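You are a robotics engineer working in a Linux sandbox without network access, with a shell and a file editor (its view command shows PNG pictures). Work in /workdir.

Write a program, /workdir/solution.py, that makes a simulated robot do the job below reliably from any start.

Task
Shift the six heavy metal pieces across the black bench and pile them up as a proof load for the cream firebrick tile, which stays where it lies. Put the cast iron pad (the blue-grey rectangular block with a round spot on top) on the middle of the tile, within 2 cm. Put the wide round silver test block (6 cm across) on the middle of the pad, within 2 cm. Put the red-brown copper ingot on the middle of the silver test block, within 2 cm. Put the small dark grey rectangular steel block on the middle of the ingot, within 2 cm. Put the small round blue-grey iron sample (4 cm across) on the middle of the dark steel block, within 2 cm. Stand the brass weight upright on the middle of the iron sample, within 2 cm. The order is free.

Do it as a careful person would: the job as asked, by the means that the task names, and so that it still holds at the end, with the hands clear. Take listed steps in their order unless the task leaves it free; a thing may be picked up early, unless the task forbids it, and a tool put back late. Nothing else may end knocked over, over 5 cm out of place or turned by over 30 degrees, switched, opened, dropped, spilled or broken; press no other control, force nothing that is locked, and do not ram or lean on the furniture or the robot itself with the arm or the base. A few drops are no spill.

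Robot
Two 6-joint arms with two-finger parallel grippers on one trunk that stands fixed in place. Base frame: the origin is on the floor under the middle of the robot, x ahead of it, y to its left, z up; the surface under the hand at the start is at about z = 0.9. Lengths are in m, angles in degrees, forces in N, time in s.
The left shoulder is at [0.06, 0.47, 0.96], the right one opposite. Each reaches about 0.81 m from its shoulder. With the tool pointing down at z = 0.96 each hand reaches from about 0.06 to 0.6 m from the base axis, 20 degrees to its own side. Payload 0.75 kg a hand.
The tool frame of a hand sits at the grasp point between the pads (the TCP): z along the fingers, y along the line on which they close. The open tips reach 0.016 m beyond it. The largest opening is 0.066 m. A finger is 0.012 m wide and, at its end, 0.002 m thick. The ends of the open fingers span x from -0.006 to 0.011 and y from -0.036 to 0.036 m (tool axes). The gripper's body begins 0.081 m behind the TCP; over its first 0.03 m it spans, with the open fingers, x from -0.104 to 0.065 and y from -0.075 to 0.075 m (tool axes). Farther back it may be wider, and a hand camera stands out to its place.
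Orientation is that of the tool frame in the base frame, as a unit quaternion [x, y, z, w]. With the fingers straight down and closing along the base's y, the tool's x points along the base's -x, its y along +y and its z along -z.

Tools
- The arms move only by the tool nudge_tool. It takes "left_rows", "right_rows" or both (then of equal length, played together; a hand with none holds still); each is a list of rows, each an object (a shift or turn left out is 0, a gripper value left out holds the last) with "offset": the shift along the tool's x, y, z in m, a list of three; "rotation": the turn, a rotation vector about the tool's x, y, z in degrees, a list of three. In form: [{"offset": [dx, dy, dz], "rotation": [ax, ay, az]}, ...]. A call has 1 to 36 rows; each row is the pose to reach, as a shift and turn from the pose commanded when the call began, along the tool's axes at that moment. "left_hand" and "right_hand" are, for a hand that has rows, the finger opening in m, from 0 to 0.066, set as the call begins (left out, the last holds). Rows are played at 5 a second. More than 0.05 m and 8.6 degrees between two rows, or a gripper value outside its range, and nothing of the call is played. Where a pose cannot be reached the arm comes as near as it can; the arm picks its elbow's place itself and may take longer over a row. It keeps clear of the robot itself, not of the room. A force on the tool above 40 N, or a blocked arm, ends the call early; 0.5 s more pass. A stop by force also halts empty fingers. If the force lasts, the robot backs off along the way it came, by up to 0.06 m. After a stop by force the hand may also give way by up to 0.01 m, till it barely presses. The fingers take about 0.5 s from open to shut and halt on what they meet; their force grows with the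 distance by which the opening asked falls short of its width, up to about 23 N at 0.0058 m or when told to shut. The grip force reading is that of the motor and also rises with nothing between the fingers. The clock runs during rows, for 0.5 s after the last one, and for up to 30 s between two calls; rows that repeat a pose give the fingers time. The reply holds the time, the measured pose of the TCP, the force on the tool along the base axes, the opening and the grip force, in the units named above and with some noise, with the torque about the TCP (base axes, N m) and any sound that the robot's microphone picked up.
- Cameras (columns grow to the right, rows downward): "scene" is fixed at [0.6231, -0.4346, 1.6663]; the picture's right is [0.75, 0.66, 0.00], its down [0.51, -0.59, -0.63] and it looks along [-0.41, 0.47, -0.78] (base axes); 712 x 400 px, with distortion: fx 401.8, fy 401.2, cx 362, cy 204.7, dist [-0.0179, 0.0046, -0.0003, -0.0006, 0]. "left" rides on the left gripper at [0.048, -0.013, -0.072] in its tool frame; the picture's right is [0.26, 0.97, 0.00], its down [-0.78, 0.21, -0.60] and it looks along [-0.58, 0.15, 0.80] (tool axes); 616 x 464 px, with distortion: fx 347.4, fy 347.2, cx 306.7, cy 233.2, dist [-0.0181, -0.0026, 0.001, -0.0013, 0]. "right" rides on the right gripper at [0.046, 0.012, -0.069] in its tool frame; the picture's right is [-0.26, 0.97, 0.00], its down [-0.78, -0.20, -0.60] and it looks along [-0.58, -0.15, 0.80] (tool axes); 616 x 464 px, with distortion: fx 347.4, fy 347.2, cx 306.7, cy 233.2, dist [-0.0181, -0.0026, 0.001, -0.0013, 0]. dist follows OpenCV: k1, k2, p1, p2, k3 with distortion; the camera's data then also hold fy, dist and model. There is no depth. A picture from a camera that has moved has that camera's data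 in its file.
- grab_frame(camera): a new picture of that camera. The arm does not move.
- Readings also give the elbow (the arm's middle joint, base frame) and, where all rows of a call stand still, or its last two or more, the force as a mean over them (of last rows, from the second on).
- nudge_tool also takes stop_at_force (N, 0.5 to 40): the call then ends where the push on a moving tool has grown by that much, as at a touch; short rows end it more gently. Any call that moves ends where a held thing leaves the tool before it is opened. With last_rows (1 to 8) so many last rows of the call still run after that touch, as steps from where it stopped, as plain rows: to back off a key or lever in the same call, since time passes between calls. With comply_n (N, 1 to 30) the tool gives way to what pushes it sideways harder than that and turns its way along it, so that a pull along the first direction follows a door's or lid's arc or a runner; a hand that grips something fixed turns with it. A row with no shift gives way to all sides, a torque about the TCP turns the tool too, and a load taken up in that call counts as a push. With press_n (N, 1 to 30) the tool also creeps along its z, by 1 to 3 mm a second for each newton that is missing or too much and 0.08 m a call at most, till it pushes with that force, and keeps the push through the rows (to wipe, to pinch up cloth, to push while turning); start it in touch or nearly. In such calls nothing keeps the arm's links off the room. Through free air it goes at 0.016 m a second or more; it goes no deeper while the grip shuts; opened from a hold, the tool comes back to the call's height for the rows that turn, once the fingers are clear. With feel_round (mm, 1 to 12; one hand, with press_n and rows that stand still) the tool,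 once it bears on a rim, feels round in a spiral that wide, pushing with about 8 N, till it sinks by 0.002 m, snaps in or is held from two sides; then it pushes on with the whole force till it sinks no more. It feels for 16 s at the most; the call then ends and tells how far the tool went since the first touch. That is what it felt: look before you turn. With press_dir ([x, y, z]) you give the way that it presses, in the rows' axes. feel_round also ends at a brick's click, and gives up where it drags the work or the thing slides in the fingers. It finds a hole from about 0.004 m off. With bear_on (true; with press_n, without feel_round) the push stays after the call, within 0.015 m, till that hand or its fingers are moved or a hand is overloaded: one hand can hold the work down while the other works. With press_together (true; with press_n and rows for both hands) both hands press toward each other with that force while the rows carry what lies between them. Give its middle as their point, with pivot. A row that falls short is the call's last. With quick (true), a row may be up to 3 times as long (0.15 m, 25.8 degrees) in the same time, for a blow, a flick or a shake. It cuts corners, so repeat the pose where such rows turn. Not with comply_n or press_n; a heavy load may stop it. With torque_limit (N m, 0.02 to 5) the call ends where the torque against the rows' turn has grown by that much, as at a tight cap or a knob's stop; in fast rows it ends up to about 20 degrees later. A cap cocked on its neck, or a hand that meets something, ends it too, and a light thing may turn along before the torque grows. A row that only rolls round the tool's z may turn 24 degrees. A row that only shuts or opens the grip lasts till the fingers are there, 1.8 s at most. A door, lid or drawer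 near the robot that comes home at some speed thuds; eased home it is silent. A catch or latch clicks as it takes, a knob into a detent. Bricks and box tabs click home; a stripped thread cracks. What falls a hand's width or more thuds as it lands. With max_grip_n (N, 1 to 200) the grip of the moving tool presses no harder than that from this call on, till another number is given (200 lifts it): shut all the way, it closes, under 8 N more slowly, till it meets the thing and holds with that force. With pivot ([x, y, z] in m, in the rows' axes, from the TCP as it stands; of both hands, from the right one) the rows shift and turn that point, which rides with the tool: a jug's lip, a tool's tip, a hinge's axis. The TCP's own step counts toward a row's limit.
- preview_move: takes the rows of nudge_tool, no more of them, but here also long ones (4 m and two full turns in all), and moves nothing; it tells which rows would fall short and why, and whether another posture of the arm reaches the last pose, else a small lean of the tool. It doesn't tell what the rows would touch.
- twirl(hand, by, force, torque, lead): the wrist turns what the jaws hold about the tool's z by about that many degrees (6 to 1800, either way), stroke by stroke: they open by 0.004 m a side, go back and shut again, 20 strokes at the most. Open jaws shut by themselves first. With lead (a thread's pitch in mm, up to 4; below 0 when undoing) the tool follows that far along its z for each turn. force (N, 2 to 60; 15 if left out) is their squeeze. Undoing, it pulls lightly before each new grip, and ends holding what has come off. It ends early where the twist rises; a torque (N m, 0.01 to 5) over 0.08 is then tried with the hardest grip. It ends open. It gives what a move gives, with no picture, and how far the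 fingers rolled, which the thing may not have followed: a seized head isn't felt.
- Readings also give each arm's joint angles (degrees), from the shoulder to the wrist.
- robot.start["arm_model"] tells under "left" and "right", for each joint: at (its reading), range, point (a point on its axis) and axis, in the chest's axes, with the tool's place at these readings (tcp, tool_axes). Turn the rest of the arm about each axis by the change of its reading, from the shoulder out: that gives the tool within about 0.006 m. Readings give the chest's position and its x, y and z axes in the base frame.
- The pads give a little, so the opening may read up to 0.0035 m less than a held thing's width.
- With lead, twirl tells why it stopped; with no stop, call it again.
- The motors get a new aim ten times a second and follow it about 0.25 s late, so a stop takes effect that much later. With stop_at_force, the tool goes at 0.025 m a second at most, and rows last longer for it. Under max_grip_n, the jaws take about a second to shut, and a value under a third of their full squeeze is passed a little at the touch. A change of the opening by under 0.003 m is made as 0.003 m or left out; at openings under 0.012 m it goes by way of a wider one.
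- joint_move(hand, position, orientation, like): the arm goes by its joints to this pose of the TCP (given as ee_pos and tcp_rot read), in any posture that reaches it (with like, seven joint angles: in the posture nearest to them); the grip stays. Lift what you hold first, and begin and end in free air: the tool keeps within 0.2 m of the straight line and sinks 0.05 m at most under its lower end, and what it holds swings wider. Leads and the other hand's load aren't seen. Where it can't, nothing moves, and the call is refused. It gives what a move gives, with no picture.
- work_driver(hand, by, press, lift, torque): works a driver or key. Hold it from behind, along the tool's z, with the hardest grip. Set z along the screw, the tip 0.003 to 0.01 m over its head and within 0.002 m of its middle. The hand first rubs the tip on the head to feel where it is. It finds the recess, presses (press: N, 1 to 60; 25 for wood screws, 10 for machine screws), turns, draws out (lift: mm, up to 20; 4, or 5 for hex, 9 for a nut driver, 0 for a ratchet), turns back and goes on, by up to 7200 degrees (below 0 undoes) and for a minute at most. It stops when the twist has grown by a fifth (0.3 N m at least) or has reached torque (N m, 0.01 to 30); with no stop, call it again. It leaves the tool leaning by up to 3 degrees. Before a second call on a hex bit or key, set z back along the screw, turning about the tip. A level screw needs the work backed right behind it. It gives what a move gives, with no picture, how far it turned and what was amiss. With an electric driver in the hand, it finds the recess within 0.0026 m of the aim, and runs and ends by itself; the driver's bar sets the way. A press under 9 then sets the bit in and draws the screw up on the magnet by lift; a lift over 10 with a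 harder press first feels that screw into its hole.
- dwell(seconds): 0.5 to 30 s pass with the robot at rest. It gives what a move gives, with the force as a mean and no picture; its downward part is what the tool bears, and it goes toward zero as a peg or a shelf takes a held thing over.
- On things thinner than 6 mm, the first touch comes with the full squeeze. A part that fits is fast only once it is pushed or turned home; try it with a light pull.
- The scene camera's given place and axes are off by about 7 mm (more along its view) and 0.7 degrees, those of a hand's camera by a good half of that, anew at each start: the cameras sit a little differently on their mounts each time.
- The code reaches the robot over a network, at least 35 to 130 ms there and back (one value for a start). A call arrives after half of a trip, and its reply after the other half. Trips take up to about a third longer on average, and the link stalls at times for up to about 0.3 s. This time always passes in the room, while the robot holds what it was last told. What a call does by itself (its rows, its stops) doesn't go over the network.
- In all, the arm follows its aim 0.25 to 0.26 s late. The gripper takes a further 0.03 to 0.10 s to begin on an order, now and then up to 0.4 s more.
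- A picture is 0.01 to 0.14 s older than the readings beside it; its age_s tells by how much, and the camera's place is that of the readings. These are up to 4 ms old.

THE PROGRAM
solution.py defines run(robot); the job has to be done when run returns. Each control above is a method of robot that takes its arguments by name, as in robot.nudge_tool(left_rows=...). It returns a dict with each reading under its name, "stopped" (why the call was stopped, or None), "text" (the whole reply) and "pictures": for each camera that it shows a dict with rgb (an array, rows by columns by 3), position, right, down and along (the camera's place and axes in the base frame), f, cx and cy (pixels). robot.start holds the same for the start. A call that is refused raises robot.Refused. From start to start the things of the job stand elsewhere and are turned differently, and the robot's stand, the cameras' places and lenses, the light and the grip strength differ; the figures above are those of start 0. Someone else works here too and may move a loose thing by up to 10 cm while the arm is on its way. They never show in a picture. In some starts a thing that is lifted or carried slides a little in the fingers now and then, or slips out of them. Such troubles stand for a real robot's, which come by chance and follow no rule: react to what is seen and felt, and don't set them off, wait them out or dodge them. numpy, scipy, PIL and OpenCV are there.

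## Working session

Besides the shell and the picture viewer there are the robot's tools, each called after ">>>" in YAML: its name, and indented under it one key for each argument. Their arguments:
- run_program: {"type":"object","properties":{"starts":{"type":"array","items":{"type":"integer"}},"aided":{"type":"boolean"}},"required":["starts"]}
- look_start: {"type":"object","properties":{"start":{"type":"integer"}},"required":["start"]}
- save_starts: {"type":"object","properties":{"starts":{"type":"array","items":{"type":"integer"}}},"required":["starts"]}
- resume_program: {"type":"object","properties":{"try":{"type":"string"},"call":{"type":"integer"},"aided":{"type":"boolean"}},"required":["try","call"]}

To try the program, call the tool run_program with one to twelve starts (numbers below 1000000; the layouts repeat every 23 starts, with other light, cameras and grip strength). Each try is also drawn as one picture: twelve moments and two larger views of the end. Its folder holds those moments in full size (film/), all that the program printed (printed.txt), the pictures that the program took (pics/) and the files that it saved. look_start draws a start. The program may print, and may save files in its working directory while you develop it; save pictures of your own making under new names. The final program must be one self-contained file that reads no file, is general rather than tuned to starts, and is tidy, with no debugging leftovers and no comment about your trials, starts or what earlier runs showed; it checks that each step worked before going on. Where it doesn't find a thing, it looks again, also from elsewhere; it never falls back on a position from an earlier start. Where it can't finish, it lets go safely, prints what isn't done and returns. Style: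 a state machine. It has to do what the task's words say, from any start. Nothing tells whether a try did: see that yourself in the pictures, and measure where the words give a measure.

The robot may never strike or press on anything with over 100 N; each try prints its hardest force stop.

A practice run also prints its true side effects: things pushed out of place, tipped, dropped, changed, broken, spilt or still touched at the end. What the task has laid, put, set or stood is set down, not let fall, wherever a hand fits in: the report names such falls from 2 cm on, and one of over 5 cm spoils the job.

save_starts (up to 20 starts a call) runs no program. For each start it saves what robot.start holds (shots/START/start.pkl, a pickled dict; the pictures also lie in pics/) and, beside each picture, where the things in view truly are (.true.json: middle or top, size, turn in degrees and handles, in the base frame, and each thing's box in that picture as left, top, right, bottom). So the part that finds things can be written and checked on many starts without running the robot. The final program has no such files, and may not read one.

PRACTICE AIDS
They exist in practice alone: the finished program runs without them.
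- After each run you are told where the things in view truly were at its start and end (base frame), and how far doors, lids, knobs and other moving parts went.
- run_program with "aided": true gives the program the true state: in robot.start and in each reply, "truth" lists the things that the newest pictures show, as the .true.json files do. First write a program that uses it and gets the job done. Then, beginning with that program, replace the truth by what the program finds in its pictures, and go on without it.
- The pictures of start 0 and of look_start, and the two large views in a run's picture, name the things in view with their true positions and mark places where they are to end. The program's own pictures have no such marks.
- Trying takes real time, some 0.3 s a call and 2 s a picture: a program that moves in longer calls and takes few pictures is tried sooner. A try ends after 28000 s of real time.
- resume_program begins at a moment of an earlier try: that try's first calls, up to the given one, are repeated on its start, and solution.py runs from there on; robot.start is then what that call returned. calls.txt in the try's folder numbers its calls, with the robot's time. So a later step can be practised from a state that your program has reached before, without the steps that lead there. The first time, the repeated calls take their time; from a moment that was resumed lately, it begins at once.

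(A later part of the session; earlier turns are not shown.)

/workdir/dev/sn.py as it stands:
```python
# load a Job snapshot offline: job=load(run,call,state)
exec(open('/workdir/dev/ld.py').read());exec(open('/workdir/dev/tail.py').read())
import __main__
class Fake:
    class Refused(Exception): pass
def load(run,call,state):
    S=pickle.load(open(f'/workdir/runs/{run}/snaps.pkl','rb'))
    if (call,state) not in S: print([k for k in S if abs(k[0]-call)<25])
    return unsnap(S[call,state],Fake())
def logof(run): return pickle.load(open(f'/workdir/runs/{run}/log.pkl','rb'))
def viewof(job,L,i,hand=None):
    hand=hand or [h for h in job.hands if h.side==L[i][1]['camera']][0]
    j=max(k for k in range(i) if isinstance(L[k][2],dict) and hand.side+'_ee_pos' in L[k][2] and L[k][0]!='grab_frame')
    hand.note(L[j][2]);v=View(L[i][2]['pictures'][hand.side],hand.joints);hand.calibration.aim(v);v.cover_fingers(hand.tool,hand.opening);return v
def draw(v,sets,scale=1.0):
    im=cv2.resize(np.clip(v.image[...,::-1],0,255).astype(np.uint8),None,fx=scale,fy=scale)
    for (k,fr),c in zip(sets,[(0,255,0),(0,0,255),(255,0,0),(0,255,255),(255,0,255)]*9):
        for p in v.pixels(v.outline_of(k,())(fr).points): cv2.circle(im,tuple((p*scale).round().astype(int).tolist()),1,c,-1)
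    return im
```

```bash
cd /workdir; cat src/2_vision.py; cat dev/tv.py
```

```text
# ------------------------------------------------------------------ pictures

# Bounds on log(red / green), log(blue / green) and the mean level of a top
# face, and the share of it that must be evenly lit.
COLOURS = {"cream": ((-0.20, -0.30, 70), (0.22, 0.22, 256), 0.65),
           "silver": ((-0.20, -0.22, 70), (0.20, 0.25, 256), 0.65),
           "blue-grey": ((-0.28, -0.10, 65), (0.12, 0.32, 256), 0.65),
           "dark grey": ((-0.18, -0.28, 35), (0.22, 0.14, 215), 0.65),
           "red-brown": ((0.35, -1.00, 25), (0.98, -0.18, 220), 0.5),
           "brass": ((-0.08, -1.60, 30), (0.42, -0.33, 230), 0.25),
           "red": ((0.40, -0.30, 25), (2.50, 0.30, 220), 0.5)}
WORK_AREA = np.array([[0.2, -0.55], [0.82, 0.5]])
CELL, PATCH = 0.002, 0.06
DIRECTIONS = 12


@dataclass
class Fit:
    """A model laid on a picture, as a twist from where it was expected."""
    frame: np.ndarray
    twist: np.ndarray
    expected: np.ndarray
    spread: np.ndarray
    top_match: float = 1.0
    contour_match: float = 1.0
    share: float = 1.0

    @property
    def match(self):
        return max(self.top_match, self.contour_match)

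    @property
    def both(self):
        return (self.top_match + self.contour_match) / 2

    @property
    def surprise(self):
        return self.twist @ np.linalg.solve(self.expected, self.twist)


@dataclass
class Outline:
    """The points of a model's edges that show in a view. Off the contour a
    rounded edge may seem to lie anywhere within the slack."""
    points: np.ndarray
    tangents: np.ndarray
    on_top: np.ndarray
    on_contour: np.ndarray
    share: float = 1.0
    slack: float = 0.0


class View:
    """One picture, freed of distortion, and the joint readings it was taken at."""

    def __init__(self, picture, joints):
        self.joints = joints
        self.focal = np.array([picture["f"], picture.get("fy", picture["f"])])
        self.centre = np.array([picture["cx"], picture["cy"]])
        rgb = np.asarray(picture["rgb"], np.float32)
        self.size = np.array(rgb.shape[1::-1])
        matrix = np.r_[np.c_[np.diag(self.focal), self.centre], [Z]]
        maps = cv2.initUndistortRectifyMap(matrix, np.array(picture.get("dist", np.zeros(5)), float),
                                           None, matrix, rgb.shape[1::-1], cv2.CV_32FC1)
        rgb = cv2.remap(rgb, *maps, cv2.INTER_LINEAR, borderMode=cv2.BORDER_REPLICATE)
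        self.image = cv2.GaussianBlur(rgb, (0, 0), 0.7)
        axes = np.array([picture["right"], picture["down"], picture["along"]]).T
        self.reported = pose(picture["position"], Rotation.from_matrix(axes).as_matrix())
        self.camera = self.reported
        self.covered = np.zeros(rgb.shape[:2], np.uint8)
        self.edge_list = None

    @property
    def eye(self):
        return self.camera[:3, 3]

    def pixels(self, points):
        local = (points - self.eye) @ self.camera[:3, :3]
        return local[..., :2] / np.maximum(local[..., 2:], 0.003) * self.focal + self.centre

    def rays(self, pixels):
        flat = (pixels - self.centre) / self.focal
        return unit(np.c_[flat, np.ones(len(flat))] @ self.camera[:3, :3].T)

    def at_height(self, pixels, height):
        rays = self.rays(pixels)
        return self.eye + rays * (height - self.eye[2]) / np.minimum(rays[:, 2:], -0.02)

    def cover_fingers(self, tool, opening):
        for side in (-1, 1):
            corners = np.array([[x, side * (finger_gap(opening) / 2 + y), z]
                                for z, *section in FINGER for x in section[:2] for y in section[2:]])
            outline = cv2.convexHull(self.pixels(carried(tool, corners)).astype(np.int32))
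            cv2.fillConvexPoly(self.covered, outline, 1)
        self.covered = cv2.dilate(self.covered, np.ones((7, 7), np.uint8))

    def shows(self, points, blockers=()):
        pixels = self.pixels(points)
        inside = ((pixels > 4) & (pixels < self.size - 5)).all(-1)
        inside &= (points - self.eye) @ self.camera[:3, 2] > 0.02
        cells = np.where(inside[..., None], pixels, 0).astype(int)
        inside &= self.covered[cells[..., 1], cells[..., 0]] == 0
        if len(blockers) and inside.any():
            inside[inside] = ~hidden(self.eye, points[inside], blockers)
        return inside

    def colours(self, pixels):
        pixels = pixels.astype(np.float32)
        return cv2.remap(self.image, pixels[..., 0], pixels[..., 1], cv2.INTER_LINEAR,
                         borderMode=cv2.BORDER_REPLICATE)

    def top_colours(self, kind, frame, blockers):
        points = carried(frame, kind.top_points(frame))
        points = points[self.shows(points, blockers)]
        return self.colours(self.pixels(points)[None])[0] + 1 if len(points) > 2 else None

    def has_colour(self, kind, frame, blockers=()):
        """Whether the thing's top, as far as it shows, evenly has the kind's colour."""
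        colours = self.top_colours(kind, frame, blockers)
        if colours is None:
            return False
        red, green, blue = middle = np.median(colours, axis=0)
        found = np.array([np.log(red / green), np.log(blue / green), middle.mean()])
        least, most, evenness = COLOURS[kind.colour]
        even = np.linalg.norm(colours - middle, axis=1) < 0.33 * np.linalg.norm(middle)
        return bool(((found >= least) & (found <= most)).all() and even.mean() > evenness)

    def stands_out(self, kind, frame, blockers, on_bench):
        """Whether most of the thing's surround differs from its top. The bench is darker."""
        outline = self.outline_of(kind, blockers)(frame)
        pixels = self.pixels(outline.points[outline.on_contour])
        middle = self.pixels(carried(frame, kind.height / 2 * Z[None]))
        around = self.colours((pixels + 7 * unit(pixels - middle))[None])[0]
        top = np.median(self.top_colours(kind, frame, blockers), axis=0)
        if on_bench and kind not in (INGOT, WEIGHT, MOUNT):
            return (around.max(axis=1) < 0.85 * top.max()).mean() > 0.7
        return (np.linalg.norm(around - top, axis=1) > 0.07 * np.linalg.norm(top)).mean() > 0.8

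    def edges_across(self, pixels, normals, reach):
        """The offsets and slopes of the edges on short lines through the pixels.
        A thin line, with the same colour on both sides, is no edge."""
        steps = np.arange(-reach - 4, reach + 4.01, 0.5)
        across = pixels[:, None] + steps[:, None] * normals[:, None]
        along = 1.5 * normals[:, None, ::-1] * [1, -1]
        profile = sum(self.colours(across + k * along) for k in (-1, 0, 1)) / 3
        slope = np.linalg.norm(profile[:, 8:-6] - profile[:, 6:-8], axis=2) / np.sqrt(3)
        contrast = np.linalg.norm(profile[:, 16:] - profile[:, :-16], axis=2) / np.sqrt(3)
        before, here, after = slope[:, :-2], slope[:, 1:-1], slope[:, 2:]
        peak = (here > before) & (here >= after)
        offsets = steps[8:-8] + 0.25 * (before - after) / np.minimum(before - 2 * here + after, -1e-6)
        return np.where(peak, offsets, 0), np.minimum(here, contrast / 2.5) * peak

    def fit(self, outline, frame, expected, start=None, reach=None):
        """Lay an outline on the picture's edges.

        The outline is a function of the model's frame. Expected is the covariance
        of the twist from the frame to the truth. The matches are the shares of
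        the top rim and of the contour that have found an edge.
        """
        twist = np.zeros(6) if start is None else twist_between(frame, start)
        stiffness = np.linalg.inv(expected)
        fine_passes = 0
        while fine_passes < 2:
            current = twisted(frame, twist)
            shown = outline(current)
            points, tangents = shown.points, shown.tangents
            if shown.on_top.sum() < 8 or shown.on_contour.sum() < 8:
                return None
            pixels = self.pixels(points)
            normals = unit(self.pixels(points + 1e-4 * tangents) - pixels)[:, ::-1] * [1, -1]
            depth = (points - self.eye) @ self.camera[:3, 2]
            pull = np.c_[normals * self.focal, -(normals * (pixels - self.centre)).sum(1)]
            pull = pull @ self.camera[:3, :3].T / depth[:, None]
            jacobian = np.c_[pull, np.cross(points - current[:3, 3], pull)]
            slack = ~shown.on_contour * shown.slack * self.focal[0] / depth
            if reach is None:
                blur = np.sqrt(((jacobian @ expected) * jacobian).sum(1).mean())
                reach = int(np.clip(2.5 * blur + 2, 5, 20))
            offsets, slopes = self.edges_across(pixels, normals, reach)
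            strength = slopes ** 2 / (slopes ** 2 + 25)
            step = np.zeros(6)
            for width in reach * np.array([0.5, 0.45, 0.4, 0.35, 0.3]):
                likely = strength * np.exp(-0.5 * ((offsets - (jacobian @ step)[:, None]) / width) ** 2)
                total = likely.sum(1)
                target = (likely * offsets).sum(1) / np.maximum(total, 1e-9)
                weight = total / (total + 0.25) / (max(2.0, width ** 2) + 4 * slack ** 2)
                information = stiffness + jacobian.T @ (jacobian * weight[:, None])
                step = np.linalg.solve(information, jacobian.T @ (weight * target) - stiffness @ twist)
            twist = twist + step
            fine_passes += reach <= 3
            reach = max(3, int(reach * 0.6))
        offsets, slopes = self.edges_across(pixels, normals, 6)
        close = np.abs(offsets - (jacobian @ step)[:, None]) < 1.1 + slack[:, None]
        matched = np.clip((slopes * close).max(1) / 2 - 0.75, 0, 1)
        return Fit(twisted(frame, twist), twist, expected, np.linalg.inv(information),
                   matched[shown.on_top].mean(), matched[shown.on_contour].mean(), shown.share)

    def outline_of(self, kind, blockers):
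        """The kind's outline as a function of its frame."""
        def outline(frame):
            eye, up = carried(np.linalg.inv(frame), self.eye[None])[0], frame[2, :3]
            step = np.clip(np.linalg.norm(eye) / 70, 0.002, 0.004)
            groups = []
            for part in kind.parts:
                points, tangents, contour = part.edges(eye, step)
                top = ((points - (part.bottom + part.top) / 2 * Z) @ up > 0) & (np.abs(tangents @ up) < 0.7)
                free = ~hidden(eye, points, [other.solid(-0.001) for other in kind.parts
                                             if other.bottom > part.bottom])
                groups.append((points[free], tangents[free], top[free], contour[free]))
            points, tangents, top, contour = (np.concatenate(column) for column in zip(*groups))
            points, tangents = carried(frame, points), tangents @ frame[:3, :3].T
            shown = self.shows(points, blockers)
            return Outline(points[shown], tangents[shown], top[shown], contour[shown],
                           (shown & top).sum() / max(top.sum(), 1), 0.5 * kind.body.bevel)
        return outline

    def edge_points(self):
        """All edge pixels, with a step along each edge and its strength."""
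        if self.edge_list is None:
            slopes = np.stack([cv2.Sobel(self.image, -1, *order) / 8 for order in ((1, 0), (0, 1))], -1)
            channel = np.linalg.norm(slopes, axis=-1).argmax(-1)
            slopes = np.take_along_axis(slopes, channel[..., None, None], 2)[:, :, 0]
            scaled = (16 * slopes).astype(np.int16)
            ridge = cv2.Canny(scaled[..., 0].copy(), scaled[..., 1].copy(), 32, 48, L2gradient=True)
            rows, columns = np.nonzero((ridge > 0) & (self.covered == 0))
            slopes = slopes[rows, columns]
            self.edge_list = (np.c_[columns, rows], unit(slopes)[:, ::-1] * [1, -1],
                              np.clip(np.linalg.norm(slopes, axis=1) / 4 - 0.4, 0, 1))
        return self.edge_list

    def edge_maps(self, origin, shape, height):
        """The edges drawn on a level grid at that height, one map for each direction."""
        pixels, along, strength = self.edge_points()
        points = self.at_height(pixels, height)[:, :2]
        along = self.at_height(pixels + along, height)[:, :2] - points
        cells = np.round((points - origin) / CELL).astype(int)
        inside = ((cells >= 0) & (cells < shape)).all(1)
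        sector = np.arctan2(along[inside, 1], along[inside, 0]) / np.pi * DIRECTIONS
        maps = np.zeros((DIRECTIONS, *shape), np.float32)
        for nearest in (np.floor(sector), np.ceil(sector)):
            np.maximum.at(maps, (nearest.astype(int) % DIRECTIONS, *cells[inside].T), strength[inside])
        grid = np.stack([*np.indices(shape), np.zeros(shape)], -1) * CELL + [*origin, height]
        unseen = 0.3 * ~self.shows(grid)
        return [np.maximum(cv2.GaussianBlur(cv2.dilate(layer, np.ones((3, 3))), (0, 0), 0.7), unseen)
                .astype(np.float32) for layer in maps]

    def matches(self, kind, templates, height, area):
        """Scores and frames where the kind seems to lie in the area. A template is a frame
        at the origin, with the points and directions of its edges, drawn at that height."""
        margin = int(max(np.abs(points[:, :2]).max() for _, points, _ in templates) / CELL) + 1
        shape = np.round((area[1] - area[0]) / CELL).astype(int)
        maps = self.edge_maps(area[0] - margin * CELL, shape + 2 * margin, height)
        scores = np.zeros((len(templates), *shape), np.float32)
        for score, (_, points, along) in zip(scores, templates):
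            offsets = np.round(points[:, :2] / CELL).astype(int) + margin
            sectors = np.round(np.arctan2(along[:, 1], along[:, 0]) / np.pi * DIRECTIONS).astype(int)
            for (row, column), sector in zip(offsets, sectors % DIRECTIONS):
                score += maps[sector][row:row + shape[0], column:column + shape[1]]
            score /= len(points)
        best, found = scores.max(0), []
        for cell in np.argwhere((best >= cv2.dilate(best, np.ones((7, 7)))) & (best > 0.5)):
            frame = pose([*(area[0] + cell * CELL), 0]) @ templates[scores[:, cell[0], cell[1]].argmax()][0]
            if self.has_colour(kind, frame):
                found.append((float(best[cell[0], cell[1]]), frame))
        return found

    def candidates(self, kind, level, area):
        """Scores and frames where the kind's top rim fits, its foot on that level."""
        rim, normals = kind.body.rim((kind.body.length + kind.body.width) / 16)
        turns = 1 if kind.body.round else int(np.pi * kind.body.length / 0.008)
        templates = [(on_level(turned, level), carried(turned, rim), carried(turned, np.cross(Z, normals)))
                     for turned in turn(Z, np.arange(turns) * np.pi / turns)]
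        return self.matches(kind, templates, level + kind.body.top, area)

    def tipped_candidates(self, kind, level, area):
        """Scores and frames where the kind's contour fits if it has tipped over.
        That contour depends on the line of sight, so the area is taken in patches."""
        outline, height = self.outline_of(kind, ()), level + kind.body.width / 2
        counts = np.ceil((area[1] - area[0]) / PATCH)
        size, found = (area[1] - area[0]) / counts, []
        for index in np.ndindex(*counts.astype(int)):
            corner = area[0] + size * index
            centre, templates = np.r_[corner + size / 2, 0], []
            for frame in shifted(kind.tumbles(), level * Z) if self.shows(centre[None] + height * Z) else ():
                shown = outline(shifted(frame, centre))
                if shown.share > 0.6:
                    points, ahead = (self.at_height(self.pixels(shown.points + step * shown.tangents), height)
                                     [shown.on_contour][::2] for step in (0, 1e-4))
                    templates.append((frame, points - centre, ahead - points))
            if templates:
                found += self.matches(kind, templates, height, np.array([corner, corner + size]))
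        return found

    def blue_buttons(self):
        """Pixels of the blue spots that have a red switch to their right."""
        red, green, blue = np.moveaxis(self.image + 8, -1, 0)
        mask = (blue > 1.8 * red) & (blue > 1.15 * green) & (blue > 70) & (self.covered == 0)
        _, _, stats, centres = cv2.connectedComponentsWithStats(mask.astype(np.uint8))
        result = []
        for area, pixel in zip(stats[1:, cv2.CC_STAT_AREA], centres[1:]):
            point = self.at_height(pixel[None], BENCH + BLUE_BUTTON[2])[0]
            size = np.sqrt(area) * np.linalg.norm(point - self.eye) / self.focal[0]
            around = np.mgrid[0:1, -2:3, -2:3].reshape(3, -1).T * 0.004
            switch = self.colours(self.pixels(point - BLUE_BUTTON + RED_SWITCH + around)[None])[0] + 8
            whole = self.shows(point + 2.5 * around[[0, 4, 20, 24]] * 0.6).all()
            if whole and 0.009 < size < 0.024 and (switch[:, 0] > 1.9 * switch[:, 1]).mean() > 0.15:
                result.append(pixel)
        return result


def fit_held(view, tool, kind, grip):
    """The grip as the picture shows it, or None. A held thing may have slid
    between the fingers, or turned about the line on which they close."""
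    frame = tool @ np.linalg.inv(grip)
    point = carried(tool, GRIP_POINT[None])[0]
    axes = lever(frame[:3, 3] - point) @ np.kron(np.eye(2), tool[:3, :3])
    outline = view.outline_of(kind, ())
    for doubt, reach, slides, angles in ((1, 5, [0], [0]), (3, 12, [0, 0.005, 0.01], [0, -9, 9, -18, 18])):
        deviations = [0.002 * doubt, 0.001, 0.002 * doubt, 1.2 * DEG, 3 * doubt * DEG, 1.5 * DEG]
        expected = axes @ np.diag(deviations) ** 2 @ axes.T
        starts = [pose(point - slide * Z) @ turn(tool[:3, 1], angle * DEG) @ pose(-point) @ frame
                  for slide, angle in product(slides, angles)]
        fits = [view.fit(outline, frame, expected, start, reach) for start in starts]
        best = max(filter(None, fits), key=lambda fit: fit.both - fit.surprise / 25, default=None)
        if best and best.match > 0.8 and best.both > 0.7 and best.surprise < 30:
            return np.linalg.inv(best.frame) @ tool
    return None


def finger_edges():
    """Points and tangents on the edges of the open fingers that a hand camera sees."""
    near_tip, far_tip = (0.0108, 0.0333, 0.016), (-0.0014, 0.0330, 0.0155)
    points, tangents = [], []
    for start, end, count in ((near_tip, far_tip, 8), (far_tip, (-0.0175, 0.0374, -0.030), 24),
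                              ((0.0086, 0.0361, 0.014), (0.014, 0.047, -0.012), 20)):
        for mirror in ((1, 1, 1), (1, -1, 1)):
            points.append(np.linspace(start, end, count + 2)[1:-1] * mirror)
            tangents.append(np.tile(unit(np.subtract(end, start)) * mirror, (count, 1)))
    return np.vstack(points), np.vstack(tangents)


def fit_fingers(view, mount):
    """How the open fingers lie to the camera, as a twist in the camera's axes
    from where the nominal mount has them. The view's pose is the identity."""
    points, tangents = finger_edges()
    points, tangents = carried(np.linalg.inv(mount), points), tangents @ mount[:3, :3]
    pixels = view.pixels(points)
    normals = unit(view.pixels(points + 1e-4 * tangents) - pixels)[:, ::-1] * [1, -1]
    slopes = np.stack([cv2.Sobel(view.image, -1, *order) / 8 for order in ((1, 0), (0, 1))], -1)
    shifts = np.mgrid[-0.0105:0.0106:0.00075, -0.0105:0.0106:0.00075, -0.027:0.0271:0.0015].reshape(3, -1).T
    scores, maps = np.zeros(len(shifts)), {}
    for point, normal in zip(points, normals):
        sector = int(round(np.arctan2(normal[1], normal[0]) / np.pi * DIRECTIONS)) % DIRECTIONS
        if sector not in maps:
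            across = np.linalg.norm(slopes @ normal, axis=-1)
            along = np.linalg.norm(slopes @ (normal[::-1] * [1, -1]), axis=-1)
            maps[sector] = cv2.GaussianBlur(np.clip((across - 1.5 * along - 2) / 10, 0, 1), (0, 0), 2)
        cells = np.clip(np.round(view.pixels(point + shifts)), 0, view.size - 1).astype(int)
        scores += maps[sector][cells[:, 1], cells[:, 0]]

    def outline(frame):
        every = np.ones(len(points), bool)
        return Outline(carried(frame, points), tangents @ frame[:3, :3].T, every, every)

    expected = np.diag(np.array([0.004, 0.004, 0.009, 0.005, 0.005, 0.005]) ** 2)
    return view.fit(outline, np.eye(4), expected, pose(shifts[scores.argmax()]), reach=7)
# tipped-piece vision on old logs: python dev/tv.py run first_call
exec(open('/workdir/dev/sn.py').read())
run,first=sys.argv[1],int(sys.argv[2]);L=logof(run);rob=Fake();rob.start=L[0][2];job=Job(rob);w=job.world
idx=[i for i,e in enumerate(L) if e[0]=='grab_frame']
def vw(i):
    h=[h for h in job.hands if h.side==L[i][1]['camera']][0]
    h.note(L[i][2] if h.side+'_ee_pos' in L[i][2] else [e[2] for e in L[:i] if isinstance(e[2],dict) and h.side+'_ee_pos' in e[2]][-1])
    v=View(L[i][2]['pictures'][h.side],h.joints);h.calibration.aim(v);v.cover_fingers(h.tool,h.opening);return h,v
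sv={h:[] for h in job.hands}
for i in idx[:13]: h,v=vw(i);sv[h].append(v)
for h in job.hands: h.calibration.find_mount(sv[h])
for h in job.hands: print(w.survey(h.calibration,sv[h]))
for i in idx[13:]:
    if i>=first: break
    h,v=vw(i)
    if h.opening>0.05 and abs(L[i][2].get(h.side+'_grasp_force',0))<5: w.study(h.calibration,v)
t=w.things[SAMPLE];ims=[]
for i in [i for i in idx if i>=first][:int(sys.argv[3])]:
    h,v=vw(i);t.known=False;t.may_be_tipped=True;t0=time.time();s=w.study(h.calibration,v)
    print(i,s[SAMPLE].name,1000*t.place,t.level,t.frame[:3,2]*10,'%.1fs'%(time.time()-t0))
    if s[SAMPLE] is Sight.SEEN:
        ex=w.expectation(h.calibration,v,t,t.frame,True)[1]+np.diag([0,0,.002,.1,.1,0])**2;f=v.fit(v.outline_of(SAMPLE,()),t.frame,ex,None,5)
        print('    free fit top %.2f con %.2f'%(f.top_match,f.contour_match),f.twist*np.repeat([1000,57.3],3),f.frame[:3,2]*57.3)
    ims.append(cv2.resize(draw(v,[(SAMPLE,t.frame)] if t.known else []),None,fx=.75,fy=.75,interpolation=cv2.INTER_AREA))
while len(ims)%4: ims.append(0*ims[0])
cv2.imwrite('/workdir/dev/m1.png',np.vstack([np.hstack(ims[i:i+4]) for i in range(0,len(ims),4)]))
```

```bash
cd /workdir; cat src/3_belief.py
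```

```text
# ------------------------------------------------------------------ what is known

class Filter:
    """A Kalman filter whose state grows as things are entered. As the model
    is not linear, a share of each step remains in doubt."""
    CURVATURE = 0.05

    def __init__(self):
        self.mean = np.zeros(0)
        self.spread = np.zeros((0, 0))

    def enter(self, count):
        slot = np.arange(count) + len(self.mean)
        self.mean = np.pad(self.mean, (0, count))
        self.spread = np.pad(self.spread, (0, count))
        return slot

    def restart(self, slot, values, spread):
        self.mean[slot] = values
        self.spread[slot] = 0
        self.spread[:, slot] = 0
        self.spread[np.ix_(slot, slot)] = spread

    def fade(self, slot, kept, deviation):
        """Let these values wander: only the kept share of them lasts."""
        self.mean[slot] *= kept
        self.spread[slot] *= kept
        self.spread[:, slot] *= kept
        self.spread[slot, slot] += (1 - kept ** 2) * deviation ** 2

    def update(self, sensitivity, fit):
        gain = np.linalg.solve(fit.expected, sensitivity @ self.spread).T
        step = gain @ fit.twist
        self.mean += step
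        self.spread -= gain @ (fit.expected - fit.spread) @ gain.T
        self.spread = (self.spread + self.spread.T) / 2 + np.diag((self.CURVATURE * step) ** 2)


class Calibration:
    """Where a hand and its camera truly are. Each joint's reading is off by a
    constant, by a share of its angle, by a give under weight and by a small
    rest that changes with the posture; the camera sits askew on its mount."""
    DEVIATIONS = np.r_[np.full(6, 2.5 * DEG), np.full(6, 0.012),
                       np.array([0.01, 0.1, 0.2, 0.4, 0.4, 0.2]) * DEG, np.full(6, 0.15 * DEG)]
    USUAL = np.array([0, 50, 60, 0, 85, 0]) * DEG

    def __init__(self, kalman, arm, mount):
        self.kalman, self.arm, self.nominal_mount = kalman, arm, mount
        self.joint_slot, self.mount_slot = kalman.enter(24), kalman.enter(6)
        self.load = 0.0
        self.pictured = self.USUAL
        kalman.restart(self.joint_slot, 0, np.diag(self.DEVIATIONS ** 2))

    def terms(self, joints):
        torque = sum(self.arm.torques(joints, self.load))
        return np.hstack([np.eye(6), np.diag(joints - self.USUAL), np.diag(torque), np.eye(6)])

    def error(self, joints):
        return self.terms(joints) @ self.kalman.mean[self.joint_slot]

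    def tool(self, joints):
        """The true pose of the tool at these joint readings."""
        return self.arm.tool(joints + self.error(joints))

    def readings(self, tool):
        """The joint readings at which the tool truly has this pose."""
        true = self.arm.solve(tool)
        return true - self.error(true - self.error(true))

    def mount(self):
        return self.nominal_mount @ twisted(np.eye(4), self.kalman.mean[self.mount_slot])

    def aim(self, view):
        view.camera = self.tool(view.joints) @ self.mount()

    def visit(self, view):
        """Forget the errors that belong to the posture of the last picture."""
        kept = np.exp(-np.linalg.norm(view.joints - self.pictured) / 0.6)
        self.kalman.fade(self.joint_slot[18:], kept, self.DEVIATIONS[18:])
        self.pictured = view.joints

    def sensitivity(self, view, point):
        """How a thing at that point seems to move as the filter's state changes."""
        joints = view.joints
        result = np.zeros((6, len(self.kalman.mean)))
        result[:, self.joint_slot] = -self.arm.jacobian(joints + self.error(joints), point) @ self.terms(joints)
        result[:, self.mount_slot] = -lever(point - view.eye) @ np.kron(np.eye(2), view.camera[:3, :3])
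        return result

    def find_mount(self, views):
        """Measure the camera's mount by the open fingers, which stay sharp in
        the mean of pictures from several places. Tells whether that worked."""
        mean = copy.copy(views[0])
        mean.image = np.mean([view.image for view in views], axis=0)
        mean.camera = np.eye(4)
        fit = fit_fingers(mean, self.nominal_mount)
        twist = twist_between(np.eye(4), np.linalg.inv(fit.frame))
        self.kalman.restart(self.mount_slot, twist, fit.spread + np.diag([2.5e-7] * 3 + [0] * 3))
        return fit.match > 0.6


class Thing:
    """A loose thing. It rests on a level, in a posture; its x, its y and how far
    it is turned from that posture are in the filter."""

    def __init__(self, kalman, kind):
        self.kalman, self.kind, self.slot = kalman, kind, kalman.enter(3)
        self.level, self.posture = BENCH, np.eye(4)
        self.known = self.may_be_tipped = False
        self.doubts = 0

    @property
    def place(self):
        return self.kalman.mean[self.slot[:2]]

    @property
    def frame(self):
        yaw = 0 if self.kind.body.round and flat(self.posture) else self.kalman.mean[self.slot[2]]
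        return pose([*self.place, self.level]) @ turn(Z, yaw) @ self.posture

    @property
    def body_top(self):
        return self.level + 2 * self.kind.half_height(self.posture)

    @property
    def top(self):
        return self.level + self.kind.height if upright(self.posture) else self.body_top

    def solids(self, shrink=0.0):
        return [placed(part.solid(shrink), self.frame) for part in self.kind.parts]

    def nearest_alike(self, frame):
        """Of the frames that look the same as this one, the nearest to the thing's."""
        angle = heading(np.linalg.inv(frame) @ self.frame)
        return frame @ turn(Z, angle if self.kind.body.round else np.pi * round(angle / np.pi))

    def put(self, frame, level, deviation):
        spread = np.diag([deviation, deviation, 15 * deviation]) ** 2
        self.kalman.restart(self.slot, [*frame[:2, 3], 0], spread)
        self.level, self.posture = level, self.kind.at_rest(frame)
        self.known, self.doubts = True, 0


class Sight(Enum):
    SEEN = auto()
    MISSING = auto()
    OUT_OF_VIEW = auto()


class World:
    """The things on the bench, as the hand cameras have shown them."""
    PLANAR = np.eye(6)[:, [0, 1, 5]]
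    ANCHORS = (TILE, TEST_BLOCK, PAD, STEEL, SAMPLE)

    def __init__(self):
        self.kalman = Filter()
        self.things = {kind: Thing(self.kalman, kind) for kind in PILE + (MOUNT,)}
        self.microscope_slot = self.kalman.enter(2)
        self.microscope_known = False

    @property
    def microscope(self):
        return np.r_[self.kalman.mean[self.microscope_slot], BENCH]

    def known(self, *without):
        return [thing for thing in self.things.values() if thing.known and thing not in without]

    def lying_on(self, thing):
        """The things that are piled over this one, the lowest first."""
        above = [other for other in self.known(thing) if other.level > thing.top - 0.001
                 and np.linalg.norm(other.place - thing.place) < thing.kind.body.length / 2 + 0.01]
        return sorted(above, key=lambda other: other.level)

    def fixed_solids(self):
        if not self.microscope_known:
            return []
        return [placed(solid, pose(self.microscope)) for solid in fixtures()]

    def blockers(self, without=None):
        """What may hide a thing. Another's solid is cut off a little above its
        foot and below its top, so that it does not hide what it touches."""
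        solids = self.fixed_solids()
        for thing in self.known(without):
            for solid in thing.solids(-0.0015):
                solid[np.abs(solid[:, 2]) > 0.9, 3] += 0.003
                solids.append(solid)
        return solids

    def study(self, calibration, view, extra_blockers=(), held=None):
        """Measure all things in the view; search it for those not where expected."""
        calibration.visit(view)
        sights = {}
        things = [thing for thing in self.things.values() if thing is not held]
        for thing in things:
            sights[thing.kind] = self.follow(calibration, view, thing, extra_blockers)
        for thing in things:
            lost = not thing.known or thing.doubts > 0 or self.unsure(calibration, view)
            if sights[thing.kind] is not Sight.SEEN and lost:
                if self.search(calibration, view, thing, extra_blockers):
                    sights[thing.kind] = Sight.SEEN
        if not self.unsure(calibration, view):
            self.find_microscope(calibration, view)
        return sights

    def survey(self, calibration, views):
        """Study a hand's first pictures. One thing must first show how the hand's
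        readings err; it is trusted if several others then fit too. Tells whether they do."""
        saved = self.state()
        for kind, first in product(self.ANCHORS, views):
            calibration.visit(first)
            if self.search(calibration, first, self.things[kind], ()):
                seen = set()
                for view in (first, *views, *views):
                    sights = self.study(calibration, view)
                    seen |= {kind for kind, sight in sights.items() if sight is Sight.SEEN}
                if len(seen) >= 3 and not self.unsure(calibration, first):
                    return True
                self.restore(saved)
        return False

    def state(self):
        return (self.kalman.mean.copy(), self.kalman.spread.copy(), self.microscope_known,
                [(thing.level, thing.posture, thing.known, thing.doubts) for thing in self.things.values()])

    def restore(self, state):
        mean, spread, self.microscope_known, records = state
        self.kalman.mean, self.kalman.spread = mean.copy(), spread.copy()
        for thing, record in zip(self.things.values(), records):
            thing.level, thing.posture, thing.known, thing.doubts = record

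    def open_spots(self):
        """Points spread over the free bench, for a search."""
        low, high = self.bench_area()
        spots = np.mgrid[low[0] + 0.05:high[0] - 0.1:0.15, low[1] + 0.07:high[1] - 0.1:0.15, BENCH + 0.02:1:1]
        return [spot for spot in spots.reshape(3, -1).T
                if all((solid[:, :3] @ spot + solid[:, 3]).max() > 0.02 for solid in self.fixed_solids())]

    def unsure(self, calibration, view):
        """Whether the camera's height and slant are known too poorly for a search on one level."""
        tilt = calibration.sensitivity(view, view.eye)[2:5]
        deviations = np.sqrt(np.diag(tilt @ self.kalman.spread @ tilt.T))
        return bool((deviations > [0.006, 1.5 * DEG, 1.5 * DEG]).any())

    def expectation(self, calibration, view, thing, frame, anew):
        """The sensitivity of a thing's apparent pose and the covariance of that pose."""
        sensitivity = calibration.sensitivity(view, frame[:3, 3])
        sight = frame[:3, 3] - view.eye
        noise = np.diag([0.0005] * 3 + [0.4 * DEG + 3 * thing.kind.body.bevel] * 3) ** 2
        noise[:3, :3] += np.outer(sight, sight) * (0.0004 / thing.kind.body.length) ** 2
        if anew:
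            noise += self.PLANAR @ np.diag([0.03, 0.03, 15 * 0.03]) ** 2 @ self.PLANAR.T
        else:
            sensitivity[:, thing.slot] = self.PLANAR
        return sensitivity, sensitivity @ self.kalman.spread @ sensitivity.T + noise

    def follow(self, calibration, view, thing, extra_blockers, start=None):
        """Measure a thing near where it is expected."""
        if not thing.known or (start is None and self.unsure(calibration, view)):
            return Sight.OUT_OF_VIEW
        calibration.aim(view)
        blockers = self.blockers(thing) + list(extra_blockers)
        outline = view.outline_of(thing.kind, blockers)
        share = outline(thing.frame if start is None else start).share
        if share < 0.25:
            return Sight.OUT_OF_VIEW
        sensitivity, expected = self.expectation(calibration, view, thing, thing.frame, False)
        fit = view.fit(outline, thing.frame, expected, start, None if start is None else 4)
        plain = fit and fit.surprise < 12 and fit.both > 0.65 + fit.surprise / 100
        if plain or (fit and fit.match > 0.66 and fit.surprise < 30
                     and view.has_colour(thing.kind, fit.frame, blockers)):
            self.kalman.update(sensitivity, fit)
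            calibration.aim(view)
            thing.doubts = 0
            thing.may_be_tipped &= start is not None or not upright(thing.posture)
            return Sight.SEEN
        edge_on = unit(view.eye - np.r_[thing.place, thing.body_top])[2] < 0.2
        if share < 0.45 or edge_on:
            return Sight.OUT_OF_VIEW
        thing.doubts += 1
        return Sight.MISSING

    def bench_area(self):
        if not self.microscope_known:
            return WORK_AREA
        return np.array([self.microscope[:2] + [BENCH_FRONT, BENCH_RIGHT], WORK_AREA[1]])

    def supports(self, thing):
        """The levels that the thing may lie on, each with its area."""
        result = [(BENCH, self.bench_area())]
        if thing.kind in PILE[1:]:
            for other in self.known(thing):
                if other.kind is TILE or other.level > BENCH:
                    reach = other.kind.body.length / 2 + 0.008
                    result.append((other.top, other.place + np.array([[-reach], [reach]])))
        return result

    def clashes(self, thing, frame):
        """Whether the thing would lie inside something else that is surely there."""
        points = carried(frame, thing.kind.hull() * [0.6, 0.6, 0.5] + thing.kind.height / 4 * Z)
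        solids = self.fixed_solids() + [solid for other in self.known(thing) if other.doubts == 0
                                        for solid in other.solids()]
        return any(((points @ solid[:, :3].T + solid[:, 3]).max(1) < 0).any() for solid in solids)

    def guesses(self, view, thing, unsure):
        """The levels and frames at which the thing most likely lies in the view."""
        result = []
        for candidates in (view.candidates, view.tipped_candidates)[:1 + thing.may_be_tipped]:
            found = []
            for level, area in self.supports(thing)[:1 if unsure else None]:
                for height in level + np.arange(-0.03, 0.031, 0.012) if unsure else (level,):
                    if view.eye[2] > height + thing.kind.body.top + 0.015:
                        found += [(score, level, start) for score, start in candidates(thing.kind, height, area)]
            result += [entry[1:] for entry in sorted(found, key=lambda entry: -entry[0])[:8]]
        return result

    def search(self, calibration, view, thing, extra_blockers):
        """Look for a thing all over the view, and enter it where it is found."""
        kind = thing.kind
        calibration.aim(view)
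        unsure = self.unsure(calibration, view)
        if unsure and kind not in self.ANCHORS[:None if thing.known else 3]:
            return False
        blockers = self.blockers(thing) + list(extra_blockers)
        outline = view.outline_of(kind, blockers)
        best, best_merit = None, 0.0
        for level, start in self.guesses(view, thing, unsure):
            frame = pose([*start[:2, 3], level]) @ kind.at_rest(start)
            expected = self.expectation(calibration, view, thing, frame, True)[1]
            reach = int(np.clip((3.0 if unsure else 1.5) / np.linalg.norm(start[:3, 3] - view.eye), 5, 16))
            fit = view.fit(outline, frame, expected, start, reach)
            if fit is None or fit.match < 0.82 or fit.surprise > (16 if unsure else 25):
                continue
            if unsure:
                sound = fit.both > 0.8 and fit.share > 0.85
            else:
                sound = (fit.both > 0.72 and fit.share > 0.58 and np.trace(fit.spread[:2, :2]) < 0.006 ** 2
                         and not self.clashes(thing, on_level(fit.frame, frame[2, 3])))
            merit = fit.both + fit.share / 4 - fit.surprise / 200
            if (sound and merit > best_merit and view.has_colour(kind, fit.frame, blockers)
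                    and view.stands_out(kind, fit.frame, blockers, level == BENCH)):
                best, best_merit = (level, thing.nearest_alike(fit.frame)), merit
        if best is None:
            return False
        level, frame = best
        if thing.known and level == thing.level:
            if self.follow(calibration, view, thing, extra_blockers, frame) is Sight.SEEN:
                return True
            if unsure:
                return False
        for rider in self.lying_on(thing) if thing.known else ():
            rider.put(frame @ np.linalg.inv(thing.frame) @ rider.frame, rider.level + level - thing.level, 0.005)
        thing.put(frame, level, 0.03)
        return self.follow(calibration, view, thing, extra_blockers, frame) is Sight.SEEN

    def find_microscope(self, calibration, view):
        """Measure the microscope's place by its blue button."""
        for pixel in view.blue_buttons():
            point = view.at_height(pixel[None], BENCH + BLUE_BUTTON[2])[0]
            if not self.microscope_known and ((point[:2] > WORK_AREA[0]) & (point[:2] < WORK_AREA[1])).all():
                self.kalman.restart(self.microscope_slot, (point - BLUE_BUTTON)[:2], np.eye(2) * 0.03 ** 2)
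                self.microscope_known = True
            button = self.microscope + BLUE_BUTTON
            ray = view.rays(pixel[None])[0]
            sensitivity = calibration.sensitivity(view, button)[:3]
            sensitivity[:2, self.microscope_slot] = np.eye(2)
            expected = sensitivity @ self.kalman.spread @ sensitivity.T + np.eye(3) * 0.002 ** 2
            information = (np.eye(3) - np.outer(ray, ray)) / 0.001 ** 2
            spread = np.linalg.inv(np.linalg.inv(expected) + information)
            fit = Fit(None, spread @ information @ (view.eye - button), expected, spread)
            if self.microscope_known and fit.surprise < 12:
                self.kalman.update(sensitivity, fit)
                calibration.aim(view)
```

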